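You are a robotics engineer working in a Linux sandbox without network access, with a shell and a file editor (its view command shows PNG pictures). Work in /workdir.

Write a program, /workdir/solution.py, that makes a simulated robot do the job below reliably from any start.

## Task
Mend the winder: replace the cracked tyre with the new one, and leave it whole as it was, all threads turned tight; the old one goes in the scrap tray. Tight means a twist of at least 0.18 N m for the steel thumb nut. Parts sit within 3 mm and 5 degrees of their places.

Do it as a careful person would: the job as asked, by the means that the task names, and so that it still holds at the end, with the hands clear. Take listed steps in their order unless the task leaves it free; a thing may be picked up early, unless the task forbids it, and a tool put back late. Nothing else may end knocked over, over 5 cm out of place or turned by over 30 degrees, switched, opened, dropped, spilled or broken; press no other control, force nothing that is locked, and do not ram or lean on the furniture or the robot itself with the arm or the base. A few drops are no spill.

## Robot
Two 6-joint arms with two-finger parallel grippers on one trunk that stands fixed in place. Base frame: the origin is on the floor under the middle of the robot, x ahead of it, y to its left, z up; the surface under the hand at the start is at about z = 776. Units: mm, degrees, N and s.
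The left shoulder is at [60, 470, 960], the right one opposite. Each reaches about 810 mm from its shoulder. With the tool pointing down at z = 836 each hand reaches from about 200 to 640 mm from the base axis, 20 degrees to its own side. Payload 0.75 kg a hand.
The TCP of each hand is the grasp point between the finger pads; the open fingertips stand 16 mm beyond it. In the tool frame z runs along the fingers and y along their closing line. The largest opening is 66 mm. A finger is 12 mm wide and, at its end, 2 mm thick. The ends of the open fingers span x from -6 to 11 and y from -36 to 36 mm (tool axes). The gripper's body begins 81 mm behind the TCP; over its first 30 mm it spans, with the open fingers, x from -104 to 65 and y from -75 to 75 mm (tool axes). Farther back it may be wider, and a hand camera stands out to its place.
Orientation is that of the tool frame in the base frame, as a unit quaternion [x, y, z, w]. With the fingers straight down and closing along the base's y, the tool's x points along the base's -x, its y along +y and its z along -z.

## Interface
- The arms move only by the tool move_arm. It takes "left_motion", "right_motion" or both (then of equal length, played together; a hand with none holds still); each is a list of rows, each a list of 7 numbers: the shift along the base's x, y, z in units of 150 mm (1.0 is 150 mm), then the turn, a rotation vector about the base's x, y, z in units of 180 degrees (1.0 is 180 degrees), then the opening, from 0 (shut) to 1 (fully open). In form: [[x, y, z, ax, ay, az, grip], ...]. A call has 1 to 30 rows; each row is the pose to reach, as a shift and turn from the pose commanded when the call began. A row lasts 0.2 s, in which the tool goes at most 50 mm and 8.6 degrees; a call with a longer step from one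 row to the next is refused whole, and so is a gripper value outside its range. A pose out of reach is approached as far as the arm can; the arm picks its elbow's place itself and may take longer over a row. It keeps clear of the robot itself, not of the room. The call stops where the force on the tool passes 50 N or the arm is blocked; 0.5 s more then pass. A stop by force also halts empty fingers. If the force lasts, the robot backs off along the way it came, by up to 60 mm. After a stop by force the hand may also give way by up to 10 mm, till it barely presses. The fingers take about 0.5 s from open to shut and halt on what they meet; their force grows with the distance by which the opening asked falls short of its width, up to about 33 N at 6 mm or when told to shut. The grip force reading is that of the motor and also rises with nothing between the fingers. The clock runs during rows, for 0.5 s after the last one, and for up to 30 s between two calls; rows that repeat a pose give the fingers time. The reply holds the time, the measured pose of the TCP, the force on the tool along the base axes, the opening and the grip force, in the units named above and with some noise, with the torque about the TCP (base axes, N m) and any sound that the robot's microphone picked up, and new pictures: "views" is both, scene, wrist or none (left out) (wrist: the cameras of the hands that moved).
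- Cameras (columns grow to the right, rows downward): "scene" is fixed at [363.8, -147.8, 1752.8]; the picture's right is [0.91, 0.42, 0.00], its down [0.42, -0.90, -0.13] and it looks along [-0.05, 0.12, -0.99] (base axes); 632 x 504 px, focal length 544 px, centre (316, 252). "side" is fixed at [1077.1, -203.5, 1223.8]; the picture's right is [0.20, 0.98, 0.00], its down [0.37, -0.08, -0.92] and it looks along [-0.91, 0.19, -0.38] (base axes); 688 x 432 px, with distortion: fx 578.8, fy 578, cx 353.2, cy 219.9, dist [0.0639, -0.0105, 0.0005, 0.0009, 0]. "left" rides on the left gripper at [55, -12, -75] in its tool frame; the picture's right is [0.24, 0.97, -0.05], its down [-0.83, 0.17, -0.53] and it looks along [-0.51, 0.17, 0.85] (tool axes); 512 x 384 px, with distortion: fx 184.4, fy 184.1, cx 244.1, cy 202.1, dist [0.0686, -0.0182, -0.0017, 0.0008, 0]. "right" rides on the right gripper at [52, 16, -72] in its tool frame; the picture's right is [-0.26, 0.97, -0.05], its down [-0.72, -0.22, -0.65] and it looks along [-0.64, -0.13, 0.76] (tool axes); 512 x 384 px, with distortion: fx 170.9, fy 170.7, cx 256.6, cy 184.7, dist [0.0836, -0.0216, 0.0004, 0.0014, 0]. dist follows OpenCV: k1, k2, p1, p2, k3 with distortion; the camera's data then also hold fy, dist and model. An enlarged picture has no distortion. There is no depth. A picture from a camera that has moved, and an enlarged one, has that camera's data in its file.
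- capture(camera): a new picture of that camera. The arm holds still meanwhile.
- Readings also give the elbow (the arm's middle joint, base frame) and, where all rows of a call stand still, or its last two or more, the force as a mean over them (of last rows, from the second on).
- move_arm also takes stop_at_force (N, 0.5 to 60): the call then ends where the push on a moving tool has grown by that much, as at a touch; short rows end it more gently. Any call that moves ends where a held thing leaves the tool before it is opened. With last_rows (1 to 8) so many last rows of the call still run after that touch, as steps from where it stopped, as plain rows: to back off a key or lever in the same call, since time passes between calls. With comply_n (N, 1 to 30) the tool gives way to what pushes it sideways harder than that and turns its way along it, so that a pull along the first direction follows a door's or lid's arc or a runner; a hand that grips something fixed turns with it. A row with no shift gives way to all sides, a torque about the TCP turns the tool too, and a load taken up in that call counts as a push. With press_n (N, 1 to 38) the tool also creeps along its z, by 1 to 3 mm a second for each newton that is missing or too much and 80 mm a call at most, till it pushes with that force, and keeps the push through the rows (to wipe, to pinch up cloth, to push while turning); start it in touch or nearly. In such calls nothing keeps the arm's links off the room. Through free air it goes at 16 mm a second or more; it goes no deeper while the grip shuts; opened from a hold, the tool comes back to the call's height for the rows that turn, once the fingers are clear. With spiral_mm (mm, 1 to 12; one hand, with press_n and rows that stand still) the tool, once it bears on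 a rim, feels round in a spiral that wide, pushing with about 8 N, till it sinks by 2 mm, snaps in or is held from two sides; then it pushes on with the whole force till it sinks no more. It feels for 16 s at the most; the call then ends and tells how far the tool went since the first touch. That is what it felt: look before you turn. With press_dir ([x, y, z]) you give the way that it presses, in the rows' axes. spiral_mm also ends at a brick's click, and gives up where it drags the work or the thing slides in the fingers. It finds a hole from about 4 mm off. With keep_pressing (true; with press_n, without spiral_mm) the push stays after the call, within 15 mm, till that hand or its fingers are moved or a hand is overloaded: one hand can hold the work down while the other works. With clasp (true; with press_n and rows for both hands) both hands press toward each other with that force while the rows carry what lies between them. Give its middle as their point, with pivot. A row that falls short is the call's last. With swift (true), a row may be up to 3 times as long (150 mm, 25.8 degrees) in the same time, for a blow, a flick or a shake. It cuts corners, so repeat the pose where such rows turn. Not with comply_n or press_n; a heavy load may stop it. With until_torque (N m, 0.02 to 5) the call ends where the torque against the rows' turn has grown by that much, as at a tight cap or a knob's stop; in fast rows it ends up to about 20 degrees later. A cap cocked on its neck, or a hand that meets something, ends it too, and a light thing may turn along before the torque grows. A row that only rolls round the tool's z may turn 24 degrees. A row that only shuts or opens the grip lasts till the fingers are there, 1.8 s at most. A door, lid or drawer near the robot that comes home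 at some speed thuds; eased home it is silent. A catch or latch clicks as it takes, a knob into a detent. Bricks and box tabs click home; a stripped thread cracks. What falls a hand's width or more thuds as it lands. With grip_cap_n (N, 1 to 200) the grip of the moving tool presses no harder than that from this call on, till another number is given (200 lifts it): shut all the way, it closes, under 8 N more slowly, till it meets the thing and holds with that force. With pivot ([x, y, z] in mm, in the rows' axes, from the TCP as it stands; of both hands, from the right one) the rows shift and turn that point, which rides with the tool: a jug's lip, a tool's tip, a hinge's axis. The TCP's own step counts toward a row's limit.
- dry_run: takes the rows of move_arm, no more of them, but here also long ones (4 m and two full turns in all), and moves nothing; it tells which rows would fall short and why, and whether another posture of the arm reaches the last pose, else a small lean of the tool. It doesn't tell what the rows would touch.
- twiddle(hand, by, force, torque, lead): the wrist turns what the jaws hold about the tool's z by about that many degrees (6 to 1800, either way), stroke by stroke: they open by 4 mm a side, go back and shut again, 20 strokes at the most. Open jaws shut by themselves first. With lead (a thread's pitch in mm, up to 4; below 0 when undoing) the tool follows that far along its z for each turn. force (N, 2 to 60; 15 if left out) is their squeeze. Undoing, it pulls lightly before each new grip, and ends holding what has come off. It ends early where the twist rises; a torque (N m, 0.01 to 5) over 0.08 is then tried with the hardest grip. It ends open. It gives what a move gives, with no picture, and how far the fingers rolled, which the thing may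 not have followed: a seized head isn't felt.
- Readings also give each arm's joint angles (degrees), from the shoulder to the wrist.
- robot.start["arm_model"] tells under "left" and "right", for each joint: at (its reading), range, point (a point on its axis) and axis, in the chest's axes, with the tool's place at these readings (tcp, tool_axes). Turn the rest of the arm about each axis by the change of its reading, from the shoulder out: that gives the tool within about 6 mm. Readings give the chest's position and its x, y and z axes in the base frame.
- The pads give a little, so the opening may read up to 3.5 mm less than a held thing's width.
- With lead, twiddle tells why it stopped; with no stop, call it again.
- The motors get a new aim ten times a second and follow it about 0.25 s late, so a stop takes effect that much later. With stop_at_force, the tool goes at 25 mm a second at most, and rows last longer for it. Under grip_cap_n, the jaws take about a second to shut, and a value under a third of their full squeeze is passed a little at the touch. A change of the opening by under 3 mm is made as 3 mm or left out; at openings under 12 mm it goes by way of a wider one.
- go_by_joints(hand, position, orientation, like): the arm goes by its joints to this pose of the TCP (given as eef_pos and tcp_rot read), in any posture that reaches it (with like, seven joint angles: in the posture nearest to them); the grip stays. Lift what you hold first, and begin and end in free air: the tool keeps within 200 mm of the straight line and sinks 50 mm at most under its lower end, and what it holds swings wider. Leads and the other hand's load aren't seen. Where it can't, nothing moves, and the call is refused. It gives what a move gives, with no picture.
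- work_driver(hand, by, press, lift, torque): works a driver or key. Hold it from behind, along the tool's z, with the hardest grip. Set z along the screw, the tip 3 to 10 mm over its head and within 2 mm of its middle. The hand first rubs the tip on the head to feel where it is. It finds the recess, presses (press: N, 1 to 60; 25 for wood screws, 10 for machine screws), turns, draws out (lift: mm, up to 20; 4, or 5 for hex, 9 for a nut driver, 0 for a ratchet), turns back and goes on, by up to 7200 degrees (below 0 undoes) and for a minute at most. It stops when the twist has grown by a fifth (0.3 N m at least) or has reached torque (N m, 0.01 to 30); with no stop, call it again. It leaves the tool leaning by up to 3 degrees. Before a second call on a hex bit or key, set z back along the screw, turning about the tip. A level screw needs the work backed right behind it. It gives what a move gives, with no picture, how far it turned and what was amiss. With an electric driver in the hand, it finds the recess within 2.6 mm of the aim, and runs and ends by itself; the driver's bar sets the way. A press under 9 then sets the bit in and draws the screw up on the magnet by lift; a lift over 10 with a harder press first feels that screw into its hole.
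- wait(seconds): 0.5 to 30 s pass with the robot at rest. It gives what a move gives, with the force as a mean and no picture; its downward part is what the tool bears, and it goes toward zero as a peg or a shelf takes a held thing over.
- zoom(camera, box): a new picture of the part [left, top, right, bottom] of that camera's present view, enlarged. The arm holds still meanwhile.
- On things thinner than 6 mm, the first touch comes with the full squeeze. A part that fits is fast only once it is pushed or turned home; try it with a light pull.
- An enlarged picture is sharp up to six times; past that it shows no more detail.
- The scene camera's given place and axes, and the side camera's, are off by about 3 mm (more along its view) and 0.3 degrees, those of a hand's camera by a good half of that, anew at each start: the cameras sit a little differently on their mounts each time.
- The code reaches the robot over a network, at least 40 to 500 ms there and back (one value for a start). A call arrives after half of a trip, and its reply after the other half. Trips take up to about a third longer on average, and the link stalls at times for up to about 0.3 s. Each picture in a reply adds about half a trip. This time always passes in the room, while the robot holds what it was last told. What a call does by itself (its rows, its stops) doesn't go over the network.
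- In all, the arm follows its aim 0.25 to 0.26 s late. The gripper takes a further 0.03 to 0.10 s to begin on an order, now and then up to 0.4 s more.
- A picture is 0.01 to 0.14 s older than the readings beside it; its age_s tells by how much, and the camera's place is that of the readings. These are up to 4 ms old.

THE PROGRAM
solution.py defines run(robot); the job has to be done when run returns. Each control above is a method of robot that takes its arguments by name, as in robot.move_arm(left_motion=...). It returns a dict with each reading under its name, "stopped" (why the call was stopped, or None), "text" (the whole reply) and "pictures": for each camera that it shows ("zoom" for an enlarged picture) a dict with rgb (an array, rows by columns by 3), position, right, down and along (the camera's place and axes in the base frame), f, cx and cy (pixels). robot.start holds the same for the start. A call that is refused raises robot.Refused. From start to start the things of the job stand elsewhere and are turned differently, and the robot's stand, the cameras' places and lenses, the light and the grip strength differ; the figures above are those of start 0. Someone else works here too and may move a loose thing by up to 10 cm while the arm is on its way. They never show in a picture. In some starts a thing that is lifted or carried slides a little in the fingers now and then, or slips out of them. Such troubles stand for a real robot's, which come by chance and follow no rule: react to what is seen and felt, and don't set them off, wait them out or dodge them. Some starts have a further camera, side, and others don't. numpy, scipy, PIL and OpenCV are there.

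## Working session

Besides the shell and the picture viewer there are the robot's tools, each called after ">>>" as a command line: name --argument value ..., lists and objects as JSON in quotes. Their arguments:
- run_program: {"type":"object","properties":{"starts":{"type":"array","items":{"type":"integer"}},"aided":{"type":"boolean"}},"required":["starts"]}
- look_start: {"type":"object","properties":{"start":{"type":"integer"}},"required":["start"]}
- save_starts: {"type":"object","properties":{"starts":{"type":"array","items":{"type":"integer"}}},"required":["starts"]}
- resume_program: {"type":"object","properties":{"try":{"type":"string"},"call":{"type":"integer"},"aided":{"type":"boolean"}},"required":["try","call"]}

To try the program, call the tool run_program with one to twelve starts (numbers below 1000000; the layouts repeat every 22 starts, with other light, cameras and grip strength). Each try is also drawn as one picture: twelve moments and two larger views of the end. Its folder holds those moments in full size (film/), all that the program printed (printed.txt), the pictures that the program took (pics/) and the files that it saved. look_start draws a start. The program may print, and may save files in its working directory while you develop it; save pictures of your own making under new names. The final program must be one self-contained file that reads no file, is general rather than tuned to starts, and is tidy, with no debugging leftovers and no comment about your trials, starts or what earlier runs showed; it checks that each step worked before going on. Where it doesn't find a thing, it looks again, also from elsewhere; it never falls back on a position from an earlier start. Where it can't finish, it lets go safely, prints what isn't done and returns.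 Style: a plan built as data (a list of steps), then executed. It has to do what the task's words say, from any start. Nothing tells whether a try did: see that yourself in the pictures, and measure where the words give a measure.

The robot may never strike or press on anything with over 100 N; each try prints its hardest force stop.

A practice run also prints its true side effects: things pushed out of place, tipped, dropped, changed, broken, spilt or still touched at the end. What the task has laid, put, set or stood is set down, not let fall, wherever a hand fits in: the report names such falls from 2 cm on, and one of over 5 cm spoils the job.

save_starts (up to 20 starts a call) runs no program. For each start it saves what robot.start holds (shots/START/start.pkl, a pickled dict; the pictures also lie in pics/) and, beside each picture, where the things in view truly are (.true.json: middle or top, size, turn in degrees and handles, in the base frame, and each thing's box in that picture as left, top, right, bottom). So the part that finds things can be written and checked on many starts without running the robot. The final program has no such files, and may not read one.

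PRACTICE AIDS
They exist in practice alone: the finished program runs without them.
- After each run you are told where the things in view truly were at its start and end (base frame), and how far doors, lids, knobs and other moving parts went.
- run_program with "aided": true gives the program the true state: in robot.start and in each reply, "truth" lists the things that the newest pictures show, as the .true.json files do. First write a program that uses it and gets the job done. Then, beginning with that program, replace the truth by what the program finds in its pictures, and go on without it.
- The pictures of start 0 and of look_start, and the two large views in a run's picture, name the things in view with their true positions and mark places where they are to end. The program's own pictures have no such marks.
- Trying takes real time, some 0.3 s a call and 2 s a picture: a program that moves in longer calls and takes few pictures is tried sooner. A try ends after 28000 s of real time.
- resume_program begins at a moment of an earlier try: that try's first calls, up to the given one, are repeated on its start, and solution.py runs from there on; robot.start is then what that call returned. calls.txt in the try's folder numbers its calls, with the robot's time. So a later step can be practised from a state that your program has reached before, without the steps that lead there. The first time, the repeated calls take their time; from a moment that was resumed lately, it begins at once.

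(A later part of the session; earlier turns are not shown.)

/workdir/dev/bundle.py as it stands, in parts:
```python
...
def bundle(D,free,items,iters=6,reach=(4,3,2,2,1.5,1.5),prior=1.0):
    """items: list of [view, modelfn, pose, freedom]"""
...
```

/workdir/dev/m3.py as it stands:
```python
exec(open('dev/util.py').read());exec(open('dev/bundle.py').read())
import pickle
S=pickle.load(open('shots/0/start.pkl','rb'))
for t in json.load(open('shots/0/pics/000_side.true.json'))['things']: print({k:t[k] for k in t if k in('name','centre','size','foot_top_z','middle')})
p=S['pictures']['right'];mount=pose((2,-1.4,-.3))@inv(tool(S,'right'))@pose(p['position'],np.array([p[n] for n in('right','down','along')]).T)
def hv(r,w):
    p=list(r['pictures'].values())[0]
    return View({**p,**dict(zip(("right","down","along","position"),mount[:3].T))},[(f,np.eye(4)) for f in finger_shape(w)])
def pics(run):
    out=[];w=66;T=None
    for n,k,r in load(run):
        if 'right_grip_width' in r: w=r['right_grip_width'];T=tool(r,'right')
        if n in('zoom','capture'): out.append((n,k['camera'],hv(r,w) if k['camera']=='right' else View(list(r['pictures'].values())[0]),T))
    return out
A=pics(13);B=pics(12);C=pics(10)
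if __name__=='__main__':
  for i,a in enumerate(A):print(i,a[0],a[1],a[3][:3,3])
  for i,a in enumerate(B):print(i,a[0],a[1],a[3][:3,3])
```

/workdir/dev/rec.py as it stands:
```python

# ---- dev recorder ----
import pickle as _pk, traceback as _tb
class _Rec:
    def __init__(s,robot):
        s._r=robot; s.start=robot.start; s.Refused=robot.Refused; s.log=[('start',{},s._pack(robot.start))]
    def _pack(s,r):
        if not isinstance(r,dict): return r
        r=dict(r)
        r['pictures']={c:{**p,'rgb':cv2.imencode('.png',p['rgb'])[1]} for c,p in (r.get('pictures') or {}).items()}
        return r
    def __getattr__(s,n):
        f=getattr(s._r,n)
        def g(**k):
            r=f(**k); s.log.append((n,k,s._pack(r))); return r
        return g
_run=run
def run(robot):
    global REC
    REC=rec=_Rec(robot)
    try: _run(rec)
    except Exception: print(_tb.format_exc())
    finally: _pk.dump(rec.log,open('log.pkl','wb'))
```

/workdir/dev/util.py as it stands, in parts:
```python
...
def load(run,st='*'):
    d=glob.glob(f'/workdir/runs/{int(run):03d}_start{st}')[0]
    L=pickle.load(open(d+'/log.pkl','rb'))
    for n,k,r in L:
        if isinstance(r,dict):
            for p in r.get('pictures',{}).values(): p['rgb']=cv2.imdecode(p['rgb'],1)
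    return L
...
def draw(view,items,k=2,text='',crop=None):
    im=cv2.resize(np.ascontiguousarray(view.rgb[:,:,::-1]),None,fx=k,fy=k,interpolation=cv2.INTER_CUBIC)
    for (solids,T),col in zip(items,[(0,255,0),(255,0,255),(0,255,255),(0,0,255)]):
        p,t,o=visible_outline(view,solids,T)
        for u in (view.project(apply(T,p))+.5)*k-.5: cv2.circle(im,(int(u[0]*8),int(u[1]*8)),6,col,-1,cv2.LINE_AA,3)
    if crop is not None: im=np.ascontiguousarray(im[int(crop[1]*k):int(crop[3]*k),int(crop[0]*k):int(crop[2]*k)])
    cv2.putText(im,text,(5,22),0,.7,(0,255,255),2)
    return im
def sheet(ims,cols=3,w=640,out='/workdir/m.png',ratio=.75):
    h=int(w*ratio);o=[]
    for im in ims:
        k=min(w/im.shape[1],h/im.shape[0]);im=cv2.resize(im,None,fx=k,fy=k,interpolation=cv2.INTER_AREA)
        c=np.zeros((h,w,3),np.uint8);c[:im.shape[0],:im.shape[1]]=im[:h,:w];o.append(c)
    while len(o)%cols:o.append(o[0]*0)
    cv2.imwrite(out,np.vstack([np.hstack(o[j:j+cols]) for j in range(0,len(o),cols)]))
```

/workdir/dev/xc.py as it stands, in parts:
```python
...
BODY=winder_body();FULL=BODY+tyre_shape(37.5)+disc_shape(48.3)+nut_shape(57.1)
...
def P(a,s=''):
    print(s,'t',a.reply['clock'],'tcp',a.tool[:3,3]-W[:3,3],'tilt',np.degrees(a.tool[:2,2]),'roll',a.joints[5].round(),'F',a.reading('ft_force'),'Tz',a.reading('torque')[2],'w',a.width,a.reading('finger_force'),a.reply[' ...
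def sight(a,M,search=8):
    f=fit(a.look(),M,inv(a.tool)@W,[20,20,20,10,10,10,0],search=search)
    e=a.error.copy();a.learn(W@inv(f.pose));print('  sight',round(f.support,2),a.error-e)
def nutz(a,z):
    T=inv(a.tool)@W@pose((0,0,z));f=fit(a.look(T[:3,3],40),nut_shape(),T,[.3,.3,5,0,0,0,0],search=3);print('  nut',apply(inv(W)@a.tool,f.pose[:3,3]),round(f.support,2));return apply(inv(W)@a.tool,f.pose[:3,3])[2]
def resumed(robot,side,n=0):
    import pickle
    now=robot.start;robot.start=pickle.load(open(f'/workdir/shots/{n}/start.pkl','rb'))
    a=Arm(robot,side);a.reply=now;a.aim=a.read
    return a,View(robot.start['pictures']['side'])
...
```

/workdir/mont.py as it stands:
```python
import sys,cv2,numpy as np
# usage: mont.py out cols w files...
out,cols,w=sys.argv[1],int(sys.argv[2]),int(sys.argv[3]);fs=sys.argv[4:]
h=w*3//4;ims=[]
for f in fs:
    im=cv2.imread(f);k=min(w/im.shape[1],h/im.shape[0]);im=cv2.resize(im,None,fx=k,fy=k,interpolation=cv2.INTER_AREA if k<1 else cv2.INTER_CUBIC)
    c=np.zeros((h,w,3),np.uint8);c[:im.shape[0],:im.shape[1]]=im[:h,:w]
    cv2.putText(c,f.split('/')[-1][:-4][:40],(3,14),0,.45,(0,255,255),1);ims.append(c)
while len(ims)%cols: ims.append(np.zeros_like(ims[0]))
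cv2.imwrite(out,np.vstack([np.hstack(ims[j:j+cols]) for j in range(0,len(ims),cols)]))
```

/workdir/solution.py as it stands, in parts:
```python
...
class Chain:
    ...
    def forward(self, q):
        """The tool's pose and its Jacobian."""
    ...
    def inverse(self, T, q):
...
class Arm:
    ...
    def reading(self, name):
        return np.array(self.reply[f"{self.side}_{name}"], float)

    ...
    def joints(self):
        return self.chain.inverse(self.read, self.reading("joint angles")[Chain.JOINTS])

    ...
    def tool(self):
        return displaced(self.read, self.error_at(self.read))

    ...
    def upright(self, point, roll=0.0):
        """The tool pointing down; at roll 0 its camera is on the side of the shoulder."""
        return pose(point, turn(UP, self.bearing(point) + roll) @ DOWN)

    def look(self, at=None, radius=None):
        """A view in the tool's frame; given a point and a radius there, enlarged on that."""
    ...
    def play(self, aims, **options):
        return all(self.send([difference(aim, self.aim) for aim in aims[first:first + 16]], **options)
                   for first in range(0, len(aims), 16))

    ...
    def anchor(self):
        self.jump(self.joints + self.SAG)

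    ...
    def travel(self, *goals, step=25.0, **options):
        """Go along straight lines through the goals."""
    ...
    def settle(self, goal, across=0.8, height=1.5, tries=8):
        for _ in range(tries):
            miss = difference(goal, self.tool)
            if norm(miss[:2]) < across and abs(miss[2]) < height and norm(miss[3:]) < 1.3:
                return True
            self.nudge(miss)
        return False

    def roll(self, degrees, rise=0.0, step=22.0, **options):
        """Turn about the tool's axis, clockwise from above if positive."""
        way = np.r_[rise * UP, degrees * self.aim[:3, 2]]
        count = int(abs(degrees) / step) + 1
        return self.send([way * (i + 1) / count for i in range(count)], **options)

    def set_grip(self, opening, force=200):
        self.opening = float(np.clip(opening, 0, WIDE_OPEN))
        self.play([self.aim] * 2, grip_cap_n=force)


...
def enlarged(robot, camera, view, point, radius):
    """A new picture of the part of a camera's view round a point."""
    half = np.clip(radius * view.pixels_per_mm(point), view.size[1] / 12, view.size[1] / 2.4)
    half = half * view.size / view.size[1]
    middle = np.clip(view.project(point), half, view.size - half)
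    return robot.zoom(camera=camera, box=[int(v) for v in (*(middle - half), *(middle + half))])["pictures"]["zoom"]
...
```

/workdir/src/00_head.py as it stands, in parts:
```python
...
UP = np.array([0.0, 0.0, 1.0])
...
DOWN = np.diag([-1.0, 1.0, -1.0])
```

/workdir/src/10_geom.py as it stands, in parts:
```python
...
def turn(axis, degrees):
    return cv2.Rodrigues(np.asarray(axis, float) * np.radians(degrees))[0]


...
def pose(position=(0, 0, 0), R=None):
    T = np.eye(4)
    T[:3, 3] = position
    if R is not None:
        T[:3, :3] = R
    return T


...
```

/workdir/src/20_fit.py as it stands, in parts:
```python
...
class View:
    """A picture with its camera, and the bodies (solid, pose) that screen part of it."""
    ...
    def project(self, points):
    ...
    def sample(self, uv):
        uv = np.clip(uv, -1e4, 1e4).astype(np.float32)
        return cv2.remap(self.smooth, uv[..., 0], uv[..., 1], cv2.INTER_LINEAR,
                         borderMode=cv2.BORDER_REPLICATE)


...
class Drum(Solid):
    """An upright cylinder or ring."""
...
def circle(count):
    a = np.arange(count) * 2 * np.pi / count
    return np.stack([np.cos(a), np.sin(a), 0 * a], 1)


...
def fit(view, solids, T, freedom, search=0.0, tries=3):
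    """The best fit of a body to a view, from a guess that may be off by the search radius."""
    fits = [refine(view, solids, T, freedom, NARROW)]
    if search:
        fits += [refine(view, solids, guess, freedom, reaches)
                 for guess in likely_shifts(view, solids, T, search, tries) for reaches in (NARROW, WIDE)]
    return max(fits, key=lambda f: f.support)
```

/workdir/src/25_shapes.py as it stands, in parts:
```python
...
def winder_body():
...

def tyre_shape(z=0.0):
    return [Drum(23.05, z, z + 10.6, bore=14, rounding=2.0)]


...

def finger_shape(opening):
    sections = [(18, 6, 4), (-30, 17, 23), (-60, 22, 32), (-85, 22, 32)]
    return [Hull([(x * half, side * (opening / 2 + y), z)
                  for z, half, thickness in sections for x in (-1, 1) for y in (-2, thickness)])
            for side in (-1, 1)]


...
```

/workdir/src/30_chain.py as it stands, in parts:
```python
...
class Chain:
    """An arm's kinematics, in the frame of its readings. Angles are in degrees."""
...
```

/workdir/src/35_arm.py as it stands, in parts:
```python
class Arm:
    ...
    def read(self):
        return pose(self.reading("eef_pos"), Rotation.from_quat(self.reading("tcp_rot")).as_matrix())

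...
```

```bash
cd /workdir && cat > dev/m4.py <<'E'
__name__='x';exec(open('dev/m3.py').read())
W=pose([403.5,-61.5,776],turn(UP,-42));BODY=winder_body()
Ts={}
for i in (14,17):
    f=fit(A[i][2],BODY,inv(A[i][3])@W,[20,20,20,10,10,10,0],search=20);Ts[i]=f.pose;print(f.support)
def hub(D): return [Drum(D['fr'],D['f0'],37.5,rounding=.3),Drum(D['hr'],30,D['h1'],rounding=D['hc'],creases=False),Drum(D['sr'],40,D['s1'],rounding=D['sc']),Drum(3.85,33,45.7,(27.85,0),creases=True)]
def hub2(D): return hub(D)+BODY
D=dict(fr=18,f0=34.5,hr=13.5,h1=47.5,hc=2.5,sr=2.9,s1=65,sc=1.5)
fs=fit(A[15][2],BODY+hub(D),W,[5,5,5,.3,.3,.3,0],search=6);print(fs.support,fs.pose[:3,3])
it=[[A[16][2],hub,Ts[14],[.3,.3,.1,0,0,0,0]],[A[18][2],hub,Ts[17],[.3,.3,.1,0,0,0,0]],[A[15][2],hub2,fs.pose,[1,1,1,.1,.1,.1,0]]]
D=bundle(D,list(D),it,iters=8,reach=(7,6,5,4,3,2,2,1.5),prior=3)
ims=[draw(v,[(fn(D),T)]) for v,fn,T,_ in it]
def ty(D): return [Drum(23.05,0,D['h'],bore=D['b'],rounding=D['c'])]
E=dict(h=10.6,b=14,c=2)
flip=lambda z,x=3.5:pose((x,0,z),DOWN)
it=[[A[20][2],ty,inv(A[20][3])@pose([471,-271,783])],[A[9][2],ty,flip(17)],[A[21][2],ty,pose([471,-271,783])]]
for x in it: x.append([8,8,8,4,4,0,0]);x[2]=fit(x[0],ty(E),x[2],x[3],search=10).pose
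E=bundle(E,list(E),it,prior=3);ims+=[draw(v,[(fn(E),T)]) for v,fn,T,_ in it];print([ (x[2][:3,3],x[2][:3,2]) for x in it])
def di(D): return [Drum(18,0,D['h'],bore=D['b'],rounding=D['c'],creases=True)]
E=dict(h=8.8,b=3.5,c=.6)
it=[[B[15][2],di,flip(16)],[B[16][2],di,pose([341,-251,776])]]
for x in it: x.append([8,8,8,4,4,0,0]);x[2]=fit(x[0],di(E),x[2],x[3],search=10).pose
E=bundle(E,list(E),it,prior=3);ims+=[draw(v,[(fn(E),T)]) for v,fn,T,_ in it];print([ (x[2][:3,3],x[2][:3,2]) for x in it])
def nu(D): return [Drum(12.5,D['f'],13.2,rounding=D['c']),Drum(D['br'],0,13.2,bore=D['b'],creases=False)]
E=dict(f=3,c=2.6,br=7,b=3)
it=[[C[-1][2],nu,flip(19,0)]]
for x in it: x.append([8,8,8,4,4,0,0]);x[2]=fit(x[0],nu(E),x[2],x[3],search=5).pose
E=bundle(E,['f','c','b'],it,prior=3);ims+=[draw(v,[(fn(E),T)]) for v,fn,T,_ in it];print([ (x[2][:3,3],x[2][:3,2]) for x in it])
sheet(ims,3,660)
E
python3 dev/m4.py
```

```text
{'name': 'table bobbin winder', 'centre': [397.0, -50.0, 808.0], 'size': [182.0, 96.0, 65.0], 'foot_top_z': [776.0, 841.0]}
{'name': 'new tyre', 'centre': [471.0, -271.0, 789.0], 'size': [46.0, 46.0, 11.0], 'foot_top_z': [783.0, 794.0]}
{'name': 'brass clamp disc', 'centre': [406.0, -57.0, 829.0], 'size': [36.0, 36.0, 9.0], 'foot_top_z': [824.0, 833.0]}
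{'name': 'steel thumb nut', 'centre': [406.0, -57.0, 840.0], 'size': [25.0, 25.0, 13.0], 'foot_top_z': [833.0, 846.0]}
{'name': 'cracked tyre', 'centre': [406.0, -57.0, 819.0], 'size': [46.0, 46.0, 11.0], 'foot_top_z': [814.0, 824.0]}
{'name': 'scrap', 'size': [129.0, 108.0]}
{'name': 'scrap tray', 'centre': [472.0, 136.0, 787.0], 'size': [136.0, 114.0, 23.0], 'foot_top_z': [775.0, 799.0]}
{'name': 'spare tyre board', 'centre': [467.0, -257.0, 779.0], 'size': [114.0, 99.0, 8.0], 'foot_top_z': [775.0, 783.0]}
0.8569728092499077
0.8402613284413916
0.6066020056864304 [404.61 -63.69 779.72]
support [0.76 0.72 0.69]
{'fr': 18.11, 'f0': 33.17, 'hr': 13.73, 'h1': 45.88, 'hc': 1.31, 'sr': 2.52, 's1': 64.67, 'sc': 2.1}
support [0.98 0.9  0.96]
{'h': 10.28, 'b': 14.28, 'c': 1.85}
[(array([ 1.73, -0.21, 55.73]), array([-0.02,  0.01, -1.  ])), (array([ 3.91, -0.07, 17.7 ]), array([-0.01,  0.  , -1.  ])), (array([ 467.26, -271.73,  783.04]), array([-0., -0.,  1.]))]
support [0.79 0.64]
{'h': 8.64, 'b': 3.52, 'c': 0.65}
[(array([ 3.86,  0.02, 16.91]), array([ 0.03,  0.01, -1.  ])), (array([ 346.63, -250.56,  780.98]), array([-0.01,  0.  ,  1.  ]))]
support [0.61]
{'f': 3.57, 'c': 1.05, 'br': 7, 'b': 3.26}
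[(array([-0.18, -0.51, 21.2 ]), array([-0.02,  0.01, -1.  ]))]
```

View /workdir/m.png

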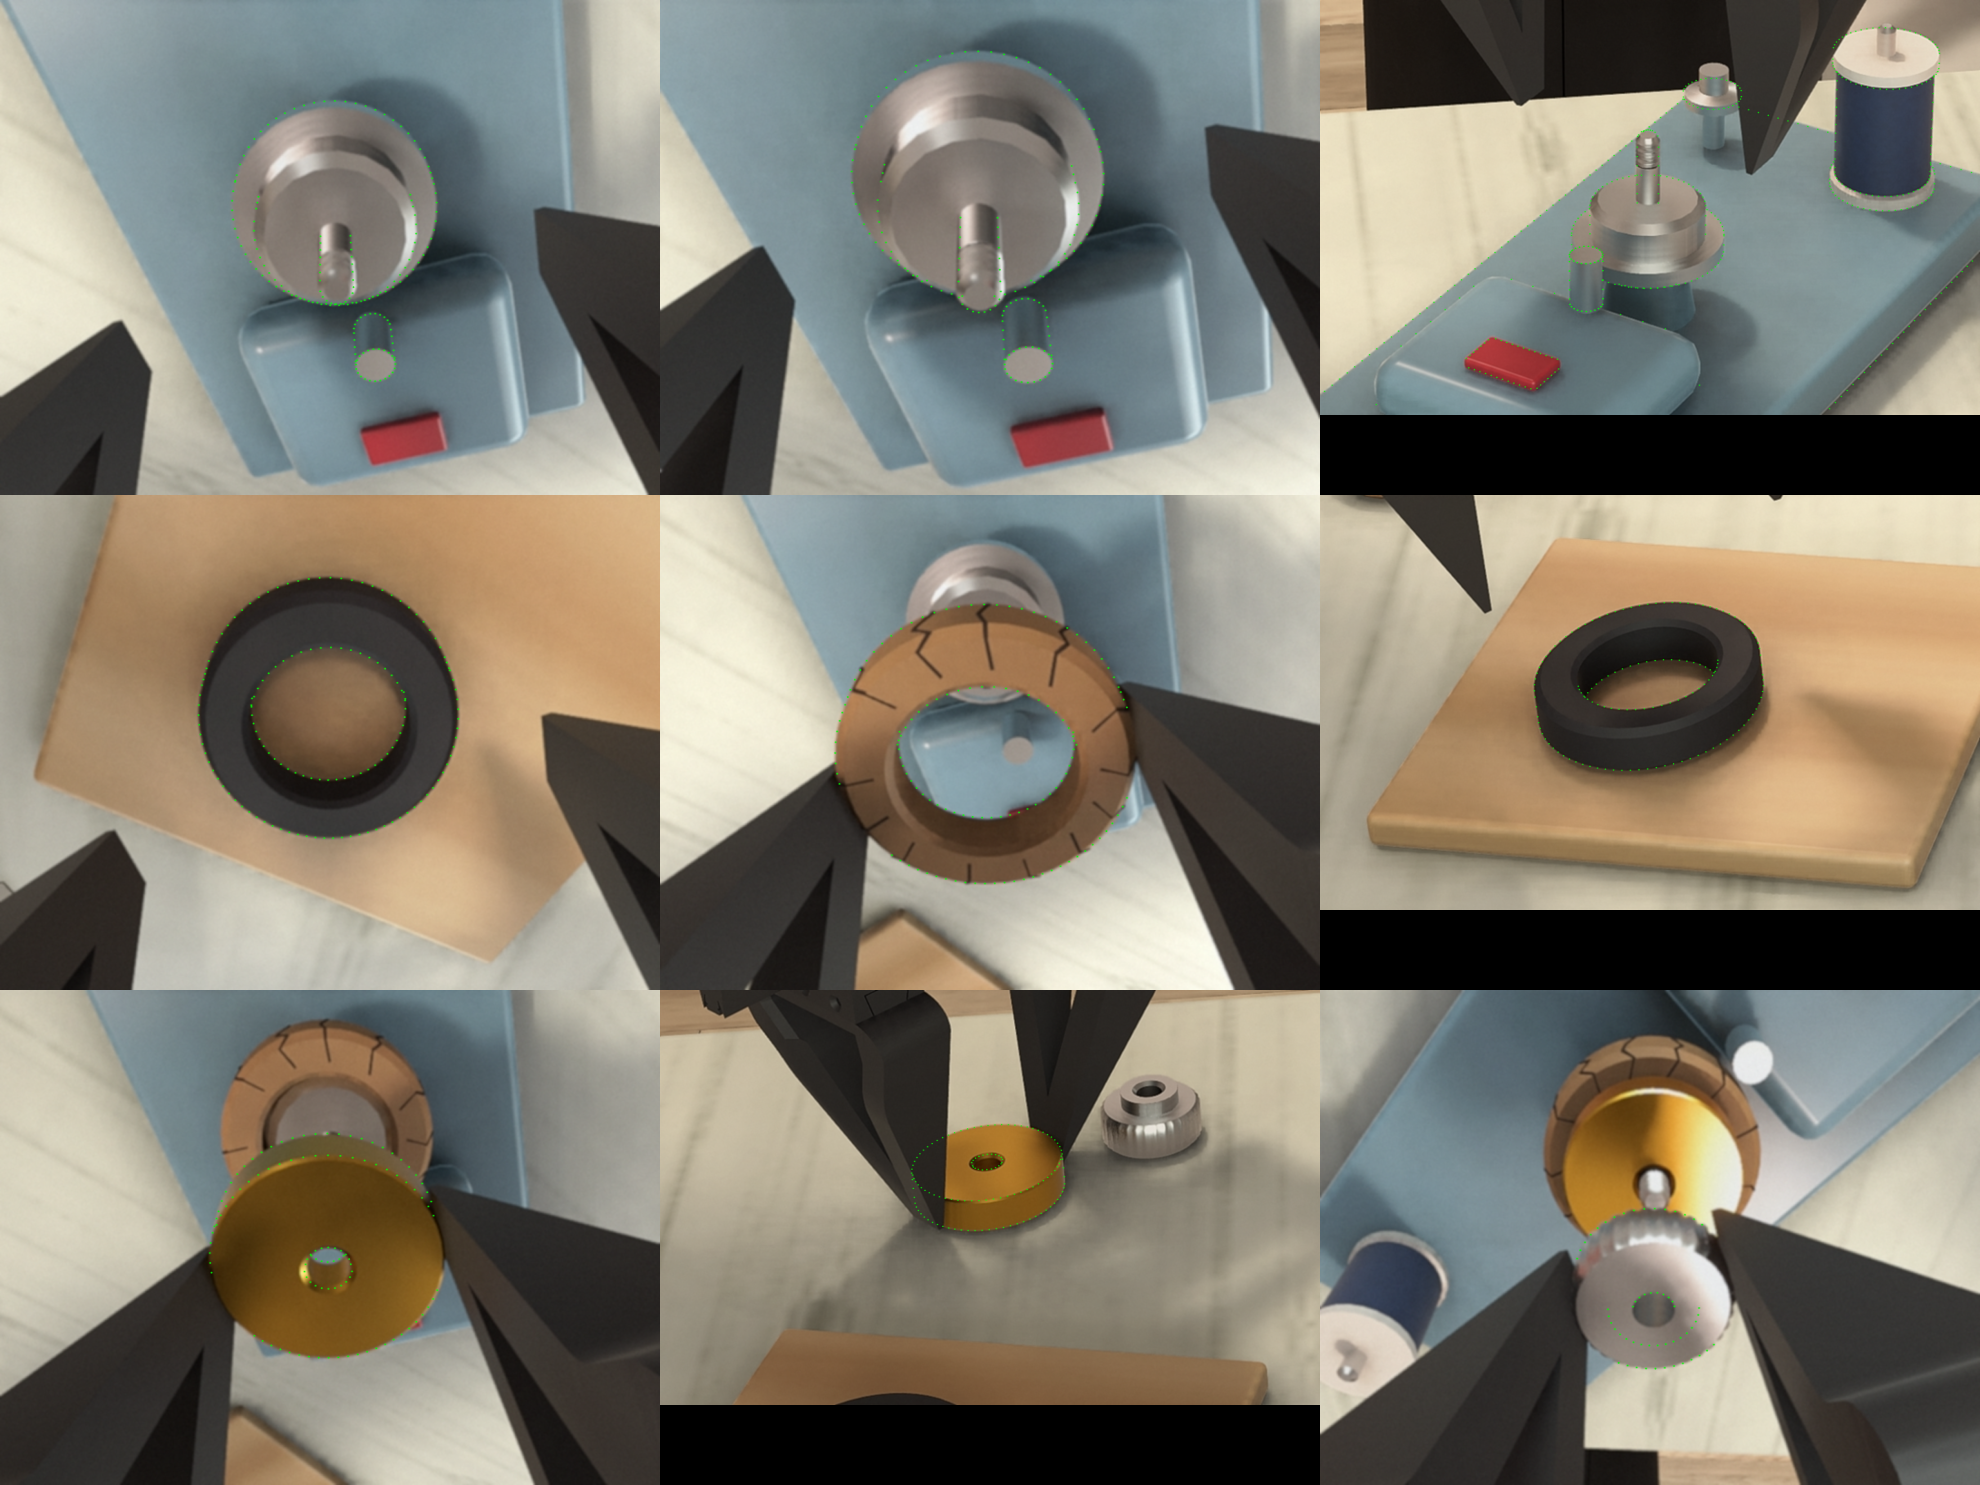

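```bash
cd /workdir && python3 - <<'E'
s=open('src/25_shapes.py').read()
a=s.index('def tyre_shape');b=s.index('def finger_shape')
s=s[:a]+'''def spindle_shape():
    return [Drum(18.1, 33.4, 37.5, rounding=0.3), Drum(13.75, 34, 46, rounding=1.3),
            Drum(2.55, 40, 64.8, rounding=1.8)]


def tyre_shape(z=0.0):
    return [Drum(23.05, z + 0.1, z + 10.5, bore=14.3, rounding=1.9)]


def disc_shape(z=0.0):
    return [Drum(18, z, z + 8.7, bore=3.5, rounding=0.6, creases=True)]


def nut_shape(z=0.0):
    return [Drum(12.5, z + 3, z + 13.2, rounding=1.8), Drum(3.25, z + 13.1, z + 13.3)]


'''+s[b:]
open('src/25_shapes.py','w').write(s)
E
cat > dev/x.py <<'E'
def run(robot):
    global W
    W=pose([404,-61,776],turn(UP,-42))
    a,side=resumed(robot,'right');a.opening=0;a.mount=pose((2,-1.4,-.3))@a.mount
    a.anchor();c=W[:3,3];M=BODY+tyre_shape(37.5)+disc_shape(48.3)
    snap=lambda p=c+[0,0,62]:enlarged(robot,'side',side,p,25)
    sight(a,BODY,25)
    a.travel(a.upright(c+[0,0,100],165));sight(a,BODY)
    f=fit(a.look((0,0,12),30),nut_shape(),pose((0,0,20),DOWN),[3,3,3,4,4,0,0],search=4);H=f.pose;print(f.support,H[:3,3],np.degrees(H[:3,2]))
    G=lambda z:a.upright(c+[0,0,z],165)@pose(-H[:3,3])
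    a.travel(G(71),step=5);sight(a,BODY);a.settle(G(68),.4);sight(a,BODY);a.settle(G(67.5),.4);P(a,'hover');snap()
    F0=None
    for k in range(10):
        z0=a.tool[2,3];a.play([pose((0,0,-1.5))@a.aim]);P(a,f'down nutz {(a.tool@H)[2,3]-776:.1f}')
        if a.reading('ft_force')[2]>9:break
    snap();z=nutz(a,64)
    for k in range(3):
        a.roll(110,-.25);P(a,'roll')
    sight(a,BODY);z=nutz(a,z);snap()
    aim=a.aim;qc=a.chain.inverse(aim,a.joints)
    for d in(.5,1.0,1.5):
        a.play([a.chain.forward(qc+[0,0,-d,0,d,0])[0]]);P(a,'   pull')
    sight(a,BODY);z2=nutz(a,z);snap()
    if z2>z+1: return
    a.play([aim])
    for k in range(12):
        a.set_grip(36);a.settle(a.upright(c+[0,0,z+19.5],-a.joints[5]));a.roll(-150-a.joints[5])
        a.settle(a.upright(c+[0,0,z+19.5],150))
        a.set_grip(0,12);ok=a.roll(300,-.67,until_torque=.12);P(a,f'stroke {k}');sight(a,BODY);z=nutz(a,z-.6)
        if not ok:break
E
cat src/*.py dev/xc.py dev/x.py dev/rec.py > solution.py
```

```text
(no output)
```

>>> resume_program --try "010_start0" --call 87 --aided true

```text
start 0: the program ran to its end; ended at 279 s after 94 calls; force stops 0; side effects: bw nut is still touched; picture: runs/014_start0/film.png
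truly, at the start (base frame, mm): table bobbin winder middle [397.0, -50.0, 808.0], turned -40.0 degrees; new tyre middle [471.0, -271.0, 789.0], turned 9.0 degrees; brass clamp disc middle [406.0, -57.0, 829.0], turned -40.0 degrees; steel thumb nut middle [406.0, -57.0, 840.0], turned -40.0 degrees; cracked tyre middle [406.0, -57.0, 819.0], turned -40.0 degrees; scrap top [472.0, 136.0, 780.0], turned 100.0 degrees; scrap tray middle [472.0, 136.0, 787.0], turned 100.0 degrees; spare tyre board middle [467.0, -257.0, 779.0], turned 72.0 degrees
truly, at the end (base frame, mm): table bobbin winder middle [406.0, -42.0, 808.0], turned -41.0 degrees; new tyre middle [471.0, -271.0, 789.0], turned 9.0 degrees; brass clamp disc middle [415.0, -49.0, 829.0], turned -41.0 degrees; steel thumb nut middle [414.0, -49.0, 840.0], turned -143.0 degrees; cracked tyre middle [415.0, -49.0, 819.0], turned -41.0 degrees; scrap top [472.0, 136.0, 780.0], turned 100.0 degrees; scrap tray middle [472.0, 136.0, 787.0], turned 100.0 degrees; spare tyre board middle [467.0, -257.0, 779.0], turned 72.0 degrees; steel washer middle [727.0, -121.0, 778.0], turned 116.0 degrees; paper ball middle [385.0, 682.0, 787.0], turned -42.0 degrees; steel washer middle [736.0, -289.0, 778.0], turned 46.0 degrees
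0.5 82.5] tilt [0.4 0.6] roll -166.0 F [4.6 4.9 3.2] Tz 0.01 w 23.4 19.2  
down nutz 61.9 t 156.6 tcp [ 0.2  0.5 82.5] tilt [0.4 0.6] roll -166.0 F [2.9 4.4 4.3] Tz 0.02 w 23.1 19.2  
  nut [-1.4 -1.7 60.3] 0.59
roll t 159.5 tcp [ 0.2 -0.9 80.6] tilt [0.3 0.6] roll -57.0 F [-2.1 -1.8  3.6] Tz 0.07 w 23.4 18.9  
roll t 161.5 tcp [-1.2  0.  80.3] tilt [0.3 0.6] roll 54.0 F [1.4 3.8 3.5] Tz 0.05 w 23.1 19.3  
roll t 163.5 tcp [ 0.1  0.7 80.2] tilt [0.6 0.6] roll 164.0 F [0.7 0.6 2.4] Tz 0.07 w 23.1 18.9  
  sight 0.79 [-0.8 -0.7 -0.1  0.3 -0.4 -0.5]
  nut [ 0.3 -0.7 60.9] 0.74
   pull t 166.1 tcp [ 0.2 -0.3 80.2] tilt [0.5 1. ] roll 164.0 F [-10.5 -12.6  -1.5] Tz 0.04 w 23.1 19.2  
   pull t 167.1 tcp [ 0.2 -0.3 80.3] tilt [0.5 0.9] roll 164.0 F [-14.  -15.2  -3.7] Tz 0.03 w 23.1 18.6  
   pull t 168.1 tcp [ 0.1 -0.3 80.3] tilt [0.3 0.8] roll 164.0 F [-13.4 -15.1  -7.3] Tz 0.03 w 23.1 18.3  
  sight 0.78 [ 0.1 -0.1 -0.1  0.  -0.1  0.3]
  nut [ 0.4 -0.6 61.1] 0.72
stroke 0 t 187.7 tcp [-0.3 -0.6 79.2] tilt [0.8 0.4] roll 150.0 F [6.4 6.4 1.9] Tz 0.04 w 23.8 10.0  
  sight 0.78 [ 0.4  0.   0.2 -0.1  0.3  0.3]
  nut [ 0.1 -0.4 60.6] 0.82
stroke 1 t 200.1 tcp [-0.2 -0.8 78.9] tilt [0.7 0.1] roll 150.0 F [ 1.9  2.9 -0.4] Tz 0.06 w 23.4 9.9  
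  sight 0.78 [ 0.1  0.1 -0.1 -0.   0.1 -0.1]
  nut [ 0.1 -0.2 60.2] 0.76
stroke 2 t 212.3 tcp [-0.5 -1.5 78.6] tilt [ 0.5 -0.3] roll 150.0 F [-4.3 -5.6  0.4] Tz 0.04 w 23.4 9.7  
  sight 0.77 [ 0.4  0.   0.1  0.1 -0.2  0. ]
  nut [ 0.  -0.1 59.5] 0.76
stroke 3 t 224.2 tcp [-0.2  0.2 79.1] tilt [0.7 0.2] roll 149.0 F [5.3 6.3 1.8] Tz 0.07 w 23.4 9.8  
  sight 0.78 [ 0.2 -0.  -0.1 -0.2  0.2 -0. ]
  nut [ 0.  -0.1 58.7] 0.74
stroke 4 t 237.8 tcp [ 0.4 -0.  77. ] tilt [0.3 0.5] roll 149.0 F [10.9 11.5  2.7] Tz 0.03 w 23.4 9.5  
  sight 0.79 [-0.3  0.3  0.3  0.1 -0.1  0.1]
  nut [ 0.  -0.1 57.9] 0.76
stroke 5 t 251.7 tcp [-0.  -0.4 77.1] tilt [0.5 0.4] roll 149.0 F [ 4.7  4.2 -0.1] Tz 0.03 w 23.4 9.9  
  sight 0.79 [-0.2 -0.1 -0.1  0.   0.1 -0.1]
  nut [ 0.1 -0.1 57.2] 0.75
stroke 6 t 264.4 tcp [ 0.3  0.5 76.9] tilt [0.7 0.7] roll 149.0 F [-2.5 -3.6 -0.6] Tz 0.13 w 23.8 10.3  
  sight 0.79 [-0.4  0.1 -0.   0.1 -0.  -0.3]
  nut [-0.  -0.1 56.5] 0.72
stroke 7 t 278.2 tcp [-7.2  3.3 73. ] tilt [-1.  -0.5] roll 40.0 F [-3.2 -3.8  3.5] Tz -0.03 w 0.0 26.2 stopped in row 10 (right hand): the held thing left the tool; the commanded pose is now the measured one 
  sight 0.86 [-14.7   0.8   0.2  -0.3  -0.1  -1.2]
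  nut [-0.  -0.  55.9] 0.0
```

```bash
cd /workdir && head -32 runs/014_start0/printed.txt | cut -c1-250; P=runs/014_start0/pics; python3 - <<'E'
import glob,json,subprocess
fs=[f[:-4]+'png' for f in sorted(glob.glob('/workdir/runs/014_start0/pics/*zoom.json')) if json.load(open(f))['position'][0]>900]
subprocess.run(['python3','mont.py','m.png','4','480']+fs)
E
```

```text
  sight 0.76 [ 2.1  1.2 -3.5 -3.  -0.3  1.7]
  sight 0.81 [0.1 0.1 0.4 0.  0.  0.1]
0.7820869601420691 [-0.1 -0.5 20.6] [ -0.4   0.8 -57.3]
  sight 0.8 [ 0.   0.1 -0.1 -0.2 -0.1  0. ]
  sight 0.8 [ 0.1  0.1  0.2  0.  -0.  -0. ]
hover t 145.6 tcp [ 0.6 -0.1 89.5] tilt [0.  0.1] roll -165.0 F [6.1 8.6 2. ] Tz 0.01 w 23.1 19.2  
down nutz 68.9 t 147.6 tcp [ 0.7  0.2 89.5] tilt [0.1 0.1] roll -165.0 F [6.  7.3 2. ] Tz 0.07 w 23.1 18.7  
down nutz 67.4 t 148.6 tcp [ 0.7  0.2 88. ] tilt [0.2 0.3] roll -165.0 F [6.6 9.  2.4] Tz 0.01 w 23.1 18.8  
down nutz 67.3 t 149.6 tcp [ 0.8  0.4 87.9] tilt [0.3 0.3] roll -165.0 F [3.1 4.4 2.7] Tz -0.01 w 23.1 18.8  
down nutz 67.3 t 150.6 tcp [ 1.3  0.7 87.9] tilt [0.4 0.4] roll -165.0 F [4.9 7.4 3.2] Tz 0.0 w 23.1 19.3  
down nutz 66.1 t 151.6 tcp [ 1.1  0.7 86.7] tilt [0.5 0.5] roll -165.0 F [5.3 7.2 3.4] Tz 0.05 w 23.1 18.8  
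down nutz 64.2 t 152.6 tcp [ 0.5 -0.1 84.8] tilt [0.4 0.4] roll -165.0 F [4.2 5.9 2. ] Tz 0.05 w 23.1 19.1  
down nutz 63.6 t 153.6 tcp [ 0.8  0.2 84.2] tilt [0.4 0.4] roll -165.0 F [5.7 7.5 3.7] Tz 0.06 w 23.1 18.6  
down nutz 63.6 t 154.6 tcp [ 1.   0.5 84.2] tilt [0.4 0.6] roll -166.0 F [4.7 4.8 4. ] Tz 0.0 w 23.1 18.6  
down nutz 61.9 t 155.6 tcp [ 0.2  0.5 82.5] tilt [0.4 0.6] roll -166.0 F [4.6 4.9 3.2] Tz 0.01 w 23.4 19.2  
down nutz 61.9 t 156.6 tcp [ 0.2  0.5 82.5] tilt [0.4 0.6] roll -166.0 F [2.9 4.4 4.3] Tz 0.02 w 23.1 19.2  
  nut [-1.4 -1.7 60.3] 0.59
roll t 159.5 tcp [ 0.2 -0.9 80.6] tilt [0.3 0.6] roll -57.0 F [-2.1 -1.8  3.6] Tz 0.07 w 23.4 18.9  
roll t 161.5 tcp [-1.2  0.  80.3] tilt [0.3 0.6] roll 54.0 F [1.4 3.8 3.5] Tz 0.05 w 23.1 19.3  
roll t 163.5 tcp [ 0.1  0.7 80.2] tilt [0.6 0.6] roll 164.0 F [0.7 0.6 2.4] Tz 0.07 w 23.1 18.9  
  sight 0.79 [-0.8 -0.7 -0.1  0.3 -0.4 -0.5]
  nut [ 0.3 -0.7 60.9] 0.74
   pull t 166.1 tcp [ 0.2 -0.3 80.2] tilt [0.5 1. ] roll 164.0 F [-10.5 -12.6  -1.5] Tz 0.04 w 23.1 19.2  
   pull t 167.1 tcp [ 0.2 -0.3 80.3] tilt [0.5 0.9] roll 164.0 F [-14.  -15.2  -3.7] Tz 0.03 w 23.1 18.6  
   pull t 168.1 tcp [ 0.1 -0.3 80.3] tilt [0.3 0.8] roll 164.0 F [-13.4 -15.1  -7.3] Tz 0.03 w 23.1 18.3  
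  sight 0.78 [ 0.1 -0.1 -0.1  0.  -0.1  0.3]
  nut [ 0.4 -0.6 61.1] 0.72
stroke 0 t 187.7 tcp [-0.3 -0.6 79.2] tilt [0.8 0.4] roll 150.0 F [6.4 6.4 1.9] Tz 0.04 w 23.8 10.0  
  sight 0.78 [ 0.4  0.   0.2 -0.1  0.3  0.3]
  nut [ 0.1 -0.4 60.6] 0.82
stroke 1 t 200.1 tcp [-0.2 -0.8 78.9] tilt [0.7 0.1] roll 150.0 F [ 1.9  2.9 -0.4] Tz 0.06 w 23.4 9.9  
  sight 0.78 [ 0.1  0.1 -0.1 -0.   0.1 -0.1]
```

View /workdir/m.png

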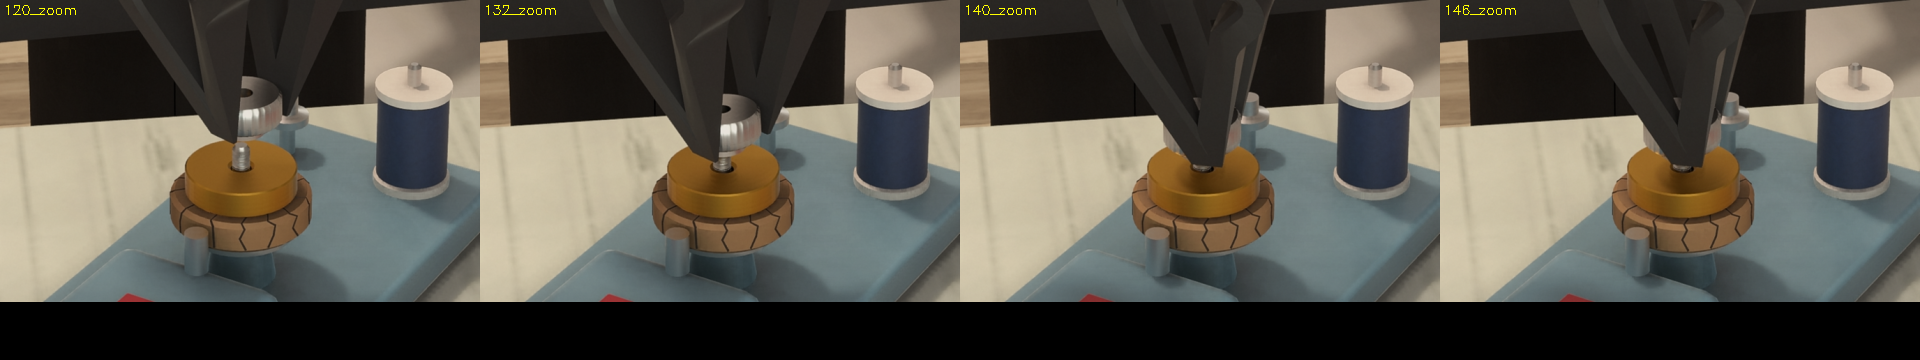

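```bash
cd /workdir && python3 - <<'E'
exec(open('dev/util.py').read())
L=load(14)
for i,(n,k,r) in enumerate(L):
    if i>72: print(87+i,n,r.get('clock'),{a:(len(b) if isinstance(b,list) else b) for a,b in k.items() if a not in('like','position','orientation','hand')},r.get('right_grip_width'))
E
cat > dev/x.py <<'E'
def run(robot):
    global W
    W=pose([404,-61,776],turn(UP,-42))
    a,side=resumed(robot,'right');a.opening=36;a.mount=pose((2,-1.4,-.3))@a.mount
    a.set_grip(36);a.anchor();c=W[:3,3]
    sight(a,BODY,25);sight(a,BODY)
    for rep in range(3):
        a.roll(-100-a.joints[5]);sight(a,BODY)
        a.settle(a.upright(c+[0,0,57+18.5],100)@pose((-3,0,0)),.6,1);sight(a,BODY)
        a.set_grip(0);P(a,'grip');nutz(a,57);n=0
        for k in range(26):
            a.travel(a.upright(c+[0,0,a.tool[2,3]-776],100-8*k-8)@pose((-3,0,0))) if 0 else a.play([a.aim@pose((3,0,0),turn(UP,d))@pose((-3,0,0)) for d in(4,8)])
            T=a.reading('torque')[2];print(f'{a.joints[5]:.0f}:{T:.2f}/{a.width}',end=' ')
            if 'sound' in a.reply['text'] or a.reply['stopped']:print(a.reply['text'][-300:])
            if T>.15:
                n+=1;sight(a,BODY)
                if n>9:return
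        print();a.set_grip(36)
E
cat src/*.py dev/xc.py dev/x.py dev/rec.py > solution.py
```

```text
160 move_arm 240.2 {'right_motion': 2, 'grip_cap_n': 200} 35.6
161 move_arm 243.8 {'right_motion': 14} 35.6
162 go_by_joints 244.8 {} 35.6
163 go_by_joints 245.9 {} 35.6
164 move_arm 248.1 {'right_motion': 2, 'grip_cap_n': 12} 23.4
165 move_arm 251.7 {'right_motion': 14, 'until_torque': 0.12} 23.4
166 capture None {'camera': 'right'} None
167 zoom None {'camera': 'right', 'box': 4} None
168 move_arm 254.1 {'right_motion': 2, 'grip_cap_n': 200} 35.6
169 move_arm 257.6 {'right_motion': 14} 35.6
170 go_by_joints 258.6 {} 35.6
171 move_arm 260.9 {'right_motion': 2, 'grip_cap_n': 12} 23.4
172 move_arm 264.4 {'right_motion': 14, 'until_torque': 0.12} 23.8
173 capture None {'camera': 'right'} None
174 zoom None {'camera': 'right', 'box': 4} None
175 move_arm 266.9 {'right_motion': 2, 'grip_cap_n': 200} 35.6
176 move_arm 270.5 {'right_motion': 14} 35.6
177 go_by_joints 271.5 {} 35.6
178 move_arm 273.5 {'right_motion': 2, 'grip_cap_n': 12} 23.8
179 move_arm 278.2 {'right_motion': 14, 'until_torque': 0.12} 0.0
180 capture None {'camera': 'right'} None
181 zoom None {'camera': 'right', 'box': 4} None
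```

>>> resume_program --try "014_start0" --call 168 --aided true

```text
start 0: the program ran to its end; ended at 346 s after 84 calls; force stops 0; side effects: bw nut is still touched; picture: runs/015_start0/film.png
truly, at the start (base frame, mm): table bobbin winder middle [397.0, -50.0, 808.0], turned -40.0 degrees; new tyre middle [471.0, -271.0, 789.0], turned 9.0 degrees; brass clamp disc middle [406.0, -57.0, 829.0], turned -40.0 degrees; steel thumb nut middle [406.0, -57.0, 840.0], turned -40.0 degrees; cracked tyre middle [406.0, -57.0, 819.0], turned -40.0 degrees; scrap top [472.0, 136.0, 780.0], turned 100.0 degrees; scrap tray middle [472.0, 136.0, 787.0], turned 100.0 degrees; spare tyre board middle [467.0, -257.0, 779.0], turned 72.0 degrees
truly, at the end (base frame, mm): table bobbin winder middle [394.0, -55.0, 808.0], turned -45.0 degrees; new tyre middle [471.0, -271.0, 789.0], turned 9.0 degrees; brass clamp disc middle [403.0, -62.0, 828.0], turned -52.0 degrees; steel thumb nut middle [403.0, -63.0, 839.0], turned 174.0 degrees; cracked tyre middle [403.0, -62.0, 819.0], turned -48.0 degrees; scrap top [472.0, 136.0, 780.0], turned 100.0 degrees; spare tyre board middle [467.0, -257.0, 779.0], turned 72.0 degrees; scrap tray middle [472.0, 136.0, 787.0], turned 100.0 degrees; steel washer middle [727.0, -121.0, 778.0], turned 116.0 degrees; paper ball middle [385.0, 682.0, 787.0], turned -42.0 degrees; steel washer middle [736.0, -289.0, 778.0], turned 46.0 degrees; steel ruler middle [616.0, -453.0, 776.0], turned 124.0 degrees
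  sight 0.78 [ 2.2  1.4 -2.4 -3.1 -0.6  2.2]
  sight 0.78 [-0.  0.  0. -0. -0.  0.]
  sight 0.82 [ 0.5  0.5 -0.6  0.4  0.1  0.5]
  sight 0.81 [ 0.2  0.3 -0.3 -0.   0.1 -0.3]
grip t 271.4 tcp [-3.5  1.6 74.4] tilt [0.2 0.3] roll -99.0 F [ -8.2 -10.3  -0.9] Tz 0.02 w 23.4 33.5  
  nut [-0.1 -0.2 56.6] 0.83
-92:0.03/23.4 -84:0.10/23.4 -76:0.08/23.4 -68:0.08/23.4 -60:0.07/23.1 -52:0.13/23.1 -44:0.12/23.1 -36:0.10/23.1 -28:0.07/23.1 -20:0.07/23.1 -12:0.07/23.1 -4:0.03/23.1 4:0.04/23.1 12:0.02/23.1 20:0.04/23.1 28:0.03/23.1 36:0.04/23.1 44:0.09/23.1 52:0.05/23.1 60:0.06/23.1 68:0.04/23.1 76:0.09/23.1 84:0.03/23.1 92:0.10/23.1 100:0.13/23.1 108:0.08/23.1 
  sight 0.81 [ 1.   0.  -0.1  0.2 -0.2  0.8]
  sight 0.82 [-0.1 -0.1  0.3 -0.1  0.1 -0.3]
grip t 313.3 tcp [-3.1  1.1 75.3] tilt [ 0.1 -0.2] roll -98.0 F [-14.6 -15.8  -4.2] Tz 0.02 w 23.1 32.3  
  nut [-0.1 -0.4 56.1] 0.81
-91:0.12/23.1 -83:0.02/23.1 -75:0.05/23.1 -67:0.05/23.1 -59:0.07/23.1 -51:0.02/23.1 -43:0.11/23.1 -35:0.11/23.1 -27:0.10/23.1 -19:0.14/23.1 -11:0.13/23.1 -4:0.08/23.1 5:0.16/23.1   sight 0.81 [ 2.5 -0.3  0.1 -0.3 -0.   0.8]
12:0.16/23.1   sight 0.79 [ 0.2  0.  -0.1 -0.2  0.1 -0.2]
20:0.16/23.1   sight 0.77 [ 0.1 -0.1  0.   0.1 -0.   0.2]
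28:0.20/23.1   sight 0.81 [-0.3 -0.2  0.1 -0.1 -0.1  0.1]
36:0.24/23.1   sight 0.82 [-0.3 -0.   0.1 -0.1  0.2  0.2]
44:0.27/23.1   sight 0.86 [-0.1 -0.  -0.1  0.1  0.1  0.2]
52:0.28/23.1   sight 0.82 [-0.1  0.   0.  -0.1  0.  -0.1]
59:0.34/23.1   sight 0.79 [-0.2 -0.1 -0.   0.  -0.1  0.3]
67:0.37/23.4   sight 0.72 [-0.1  0.9  0.2 -0.5  0.1  0. ]
75:0.38/23.4   sight 0.74 [ 0.1 -0.4 -0.2 -0.   0.4 -0.1]
```

```bash
cd /workdir && cat > dev/lay.py <<'E'
exec(open('dev/util.py').read())
def things(n):
    T={}
    for f in glob.glob(f'shots/{n}/pics/000_*.true.json'):
        for t in json.load(open(f))['things']: T[t['name']]=t
    return T
if __name__=='__main__':
  ims=[]
  for n in range(40):
    S=pickle.load(open(f'shots/{n}/start.pkl','rb'));T=things(n)
    sh=[Chain(S,s).shoulder for s in('left','right')]
    d=lambda k:[int(norm(np.array(T[k]['centre'][:2])-s[:2])) for s in sh] if k in T else None
    print(n,sh[0].round(),'spindle',d('steel thumb nut'),'tray',d('scrap tray'),'new',d('new tyre'),'yaw',T['table bobbin winder']['yaw'],T['new tyre'].get('tilt',''))
    v=View(S['pictures']['scene']);z=T['table bobbin winder']['foot_top_z'][0]
    X,Y=np.meshgrid(np.arange(750,200,-2.),np.arange(550,-550,-2.),indexing='ij')
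    im=v.sample(v.project(np.dstack([X,Y,X*0+z]))).astype(np.uint8)[:,:,::-1].copy()
    for s in sh:
        for r in(585,660):cv2.circle(im,(int((550-s[1])/2),int((750-s[0])/2)),r//2,(0,255,0) if r<600 else (255,0,255),1)
    cv2.putText(im,str(n),(5,22),0,.7,(0,0,255),2);ims.append(im)
  sheet(ims[:24],4,500,ratio=.5)
E
python3 dev/lay.py
```

```text
0 [ 60. 470. 960.] spindle [630, 538] tray [530, 732] new [847, 456] yaw -40.0 0
1 [ 60. 470. 960.] spindle [558, 594] tray [509, 804] new [735, 480] yaw -141.0 0
2 [ 60. 470. 960.] spindle [641, 590] tray [537, 808] new [776, 495] yaw -104.0 0
3 [ 60. 470. 960.] spindle [582, 623] tray [756, 381] new [378, 796] yaw -68.0 0
4 [ 60. 470. 960.] spindle [697, 483] tray [899, 342] new [515, 643] yaw -99.0 0
5 [ 60. 470. 960.] spindle [602, 569] tray [786, 463] new [505, 809] yaw -82.0 0
6 [ 60. 470. 960.] spindle [631, 474] tray [810, 353] new [437, 690] yaw -91.0 14
7 [ 60. 470. 960.] spindle [519, 644] tray [753, 502] new [469, 848] yaw -103.0 0
8 [ 60. 470. 960.] spindle [644, 539] tray [474, 773] new [819, 447] yaw -93.0 0
9 [ 60. 470. 960.] spindle [626, 565] tray [811, 415] new [556, 834] yaw -88.0 0
10 [ 60. 470. 960.] spindle [538, 564] tray [404, 777] new [755, 497] yaw -90.0 0
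11 [ 60. 470. 960.] spindle [708, 469] tray [888, 363] new [548, 692] yaw -99.0 0
12 [ 60. 470. 960.] spindle [593, 589] tray [481, 760] new [717, 462] yaw -83.0 0
13 [ 60. 470. 960.] spindle [600, 582] tray [798, 463] new [593, 829] yaw -104.0 0
14 [ 60. 470. 960.] spindle [675, 583] tray [838, 375] new [520, 620] yaw -88.0 0
15 [ 60. 470. 960.] spindle [582, 677] tray [716, 529] new [596, 834] yaw -85.0 0
16 [ 60. 470. 960.] spindle [588, 606] tray [499, 845] new [796, 497] yaw -105.0 0
17 [ 60. 470. 960.] spindle [602, 579] tray [465, 810] new [863, 536] yaw -84.0 0
18 [ 60. 470. 960.] spindle [578, 631] tray [699, 468] new [392, 821] yaw -121.0 0
19 [ 60. 470. 960.] spindle [612, 562] tray [428, 753] new [801, 398] yaw -68.0 0
20 [ 60. 470. 960.] spindle [677, 553] tray [858, 485] new [554, 802] yaw -85.0 0
21 [ 60. 470. 960.] spindle [560, 639] tray [798, 549] new [524, 833] yaw -99.0 0
22 [ 60. 470. 960.] spindle [630, 538] tray [530, 732] new [847, 456] yaw -40.0 0
23 [ 60. 470. 960.] spindle [558, 594] tray [509, 804] new [735, 480] yaw -141.0 0
24 [ 60. 470. 960.] spindle [641, 591] tray [537, 808] new [776, 495] yaw -104.0 0
25 [ 60. 470. 960.] spindle [582, 623] tray [756, 381] new [378, 796] yaw -68.0 0
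26 [ 60. 470. 960.] spindle [697, 483] tray [899, 342] new [515, 643] yaw -99.0 0
27 [ 60. 470. 960.] spindle [602, 569] tray [786, 463] new [505, 809] yaw -82.0 0
28 [ 60. 470. 960.] spindle [630, 473] tray [810, 353] new [437, 690] yaw -91.0 14
29 [ 60. 470. 960.] spindle [518, 644] tray [754, 502] new [469, 848] yaw -103.0 0
30 [ 60. 470. 960.] spindle [644, 539] tray [473, 773] new [819, 447] yaw -93.0 0
31 [ 60. 470. 960.] spindle [626, 566] tray [811, 415] new [555, 834] yaw -88.0 0
32 [ 60. 470. 960.] spindle [538, 564] tray [404, 777] new [755, 497] yaw -90.0 0
33 [ 60. 470. 960.] spindle [708, 469] tray [888, 363] new [549, 692] yaw -99.0 0
34 [ 60. 470. 960.] spindle [593, 589] tray [481, 760] new [717, 462] yaw -83.0 0
35 [ 60. 470. 960.] spindle [600, 581] tray [799, 462] new [593, 829] yaw -104.0 0
36 [ 60. 470. 960.] spindle [675, 583] tray [838, 375] new [520, 620] yaw -88.0 0
37 [ 60. 470. 960.] spindle [581, 677] tray [716, 529] new [596, 834] yaw -85.0 0
38 [ 60. 470. 960.] spindle [588, 606] tray [499, 845] new [796, 497] yaw -105.0 0
39 [ 60. 470. 960.] spindle [601, 579] tray [465, 810] new [862, 536] yaw -84.0 0
```

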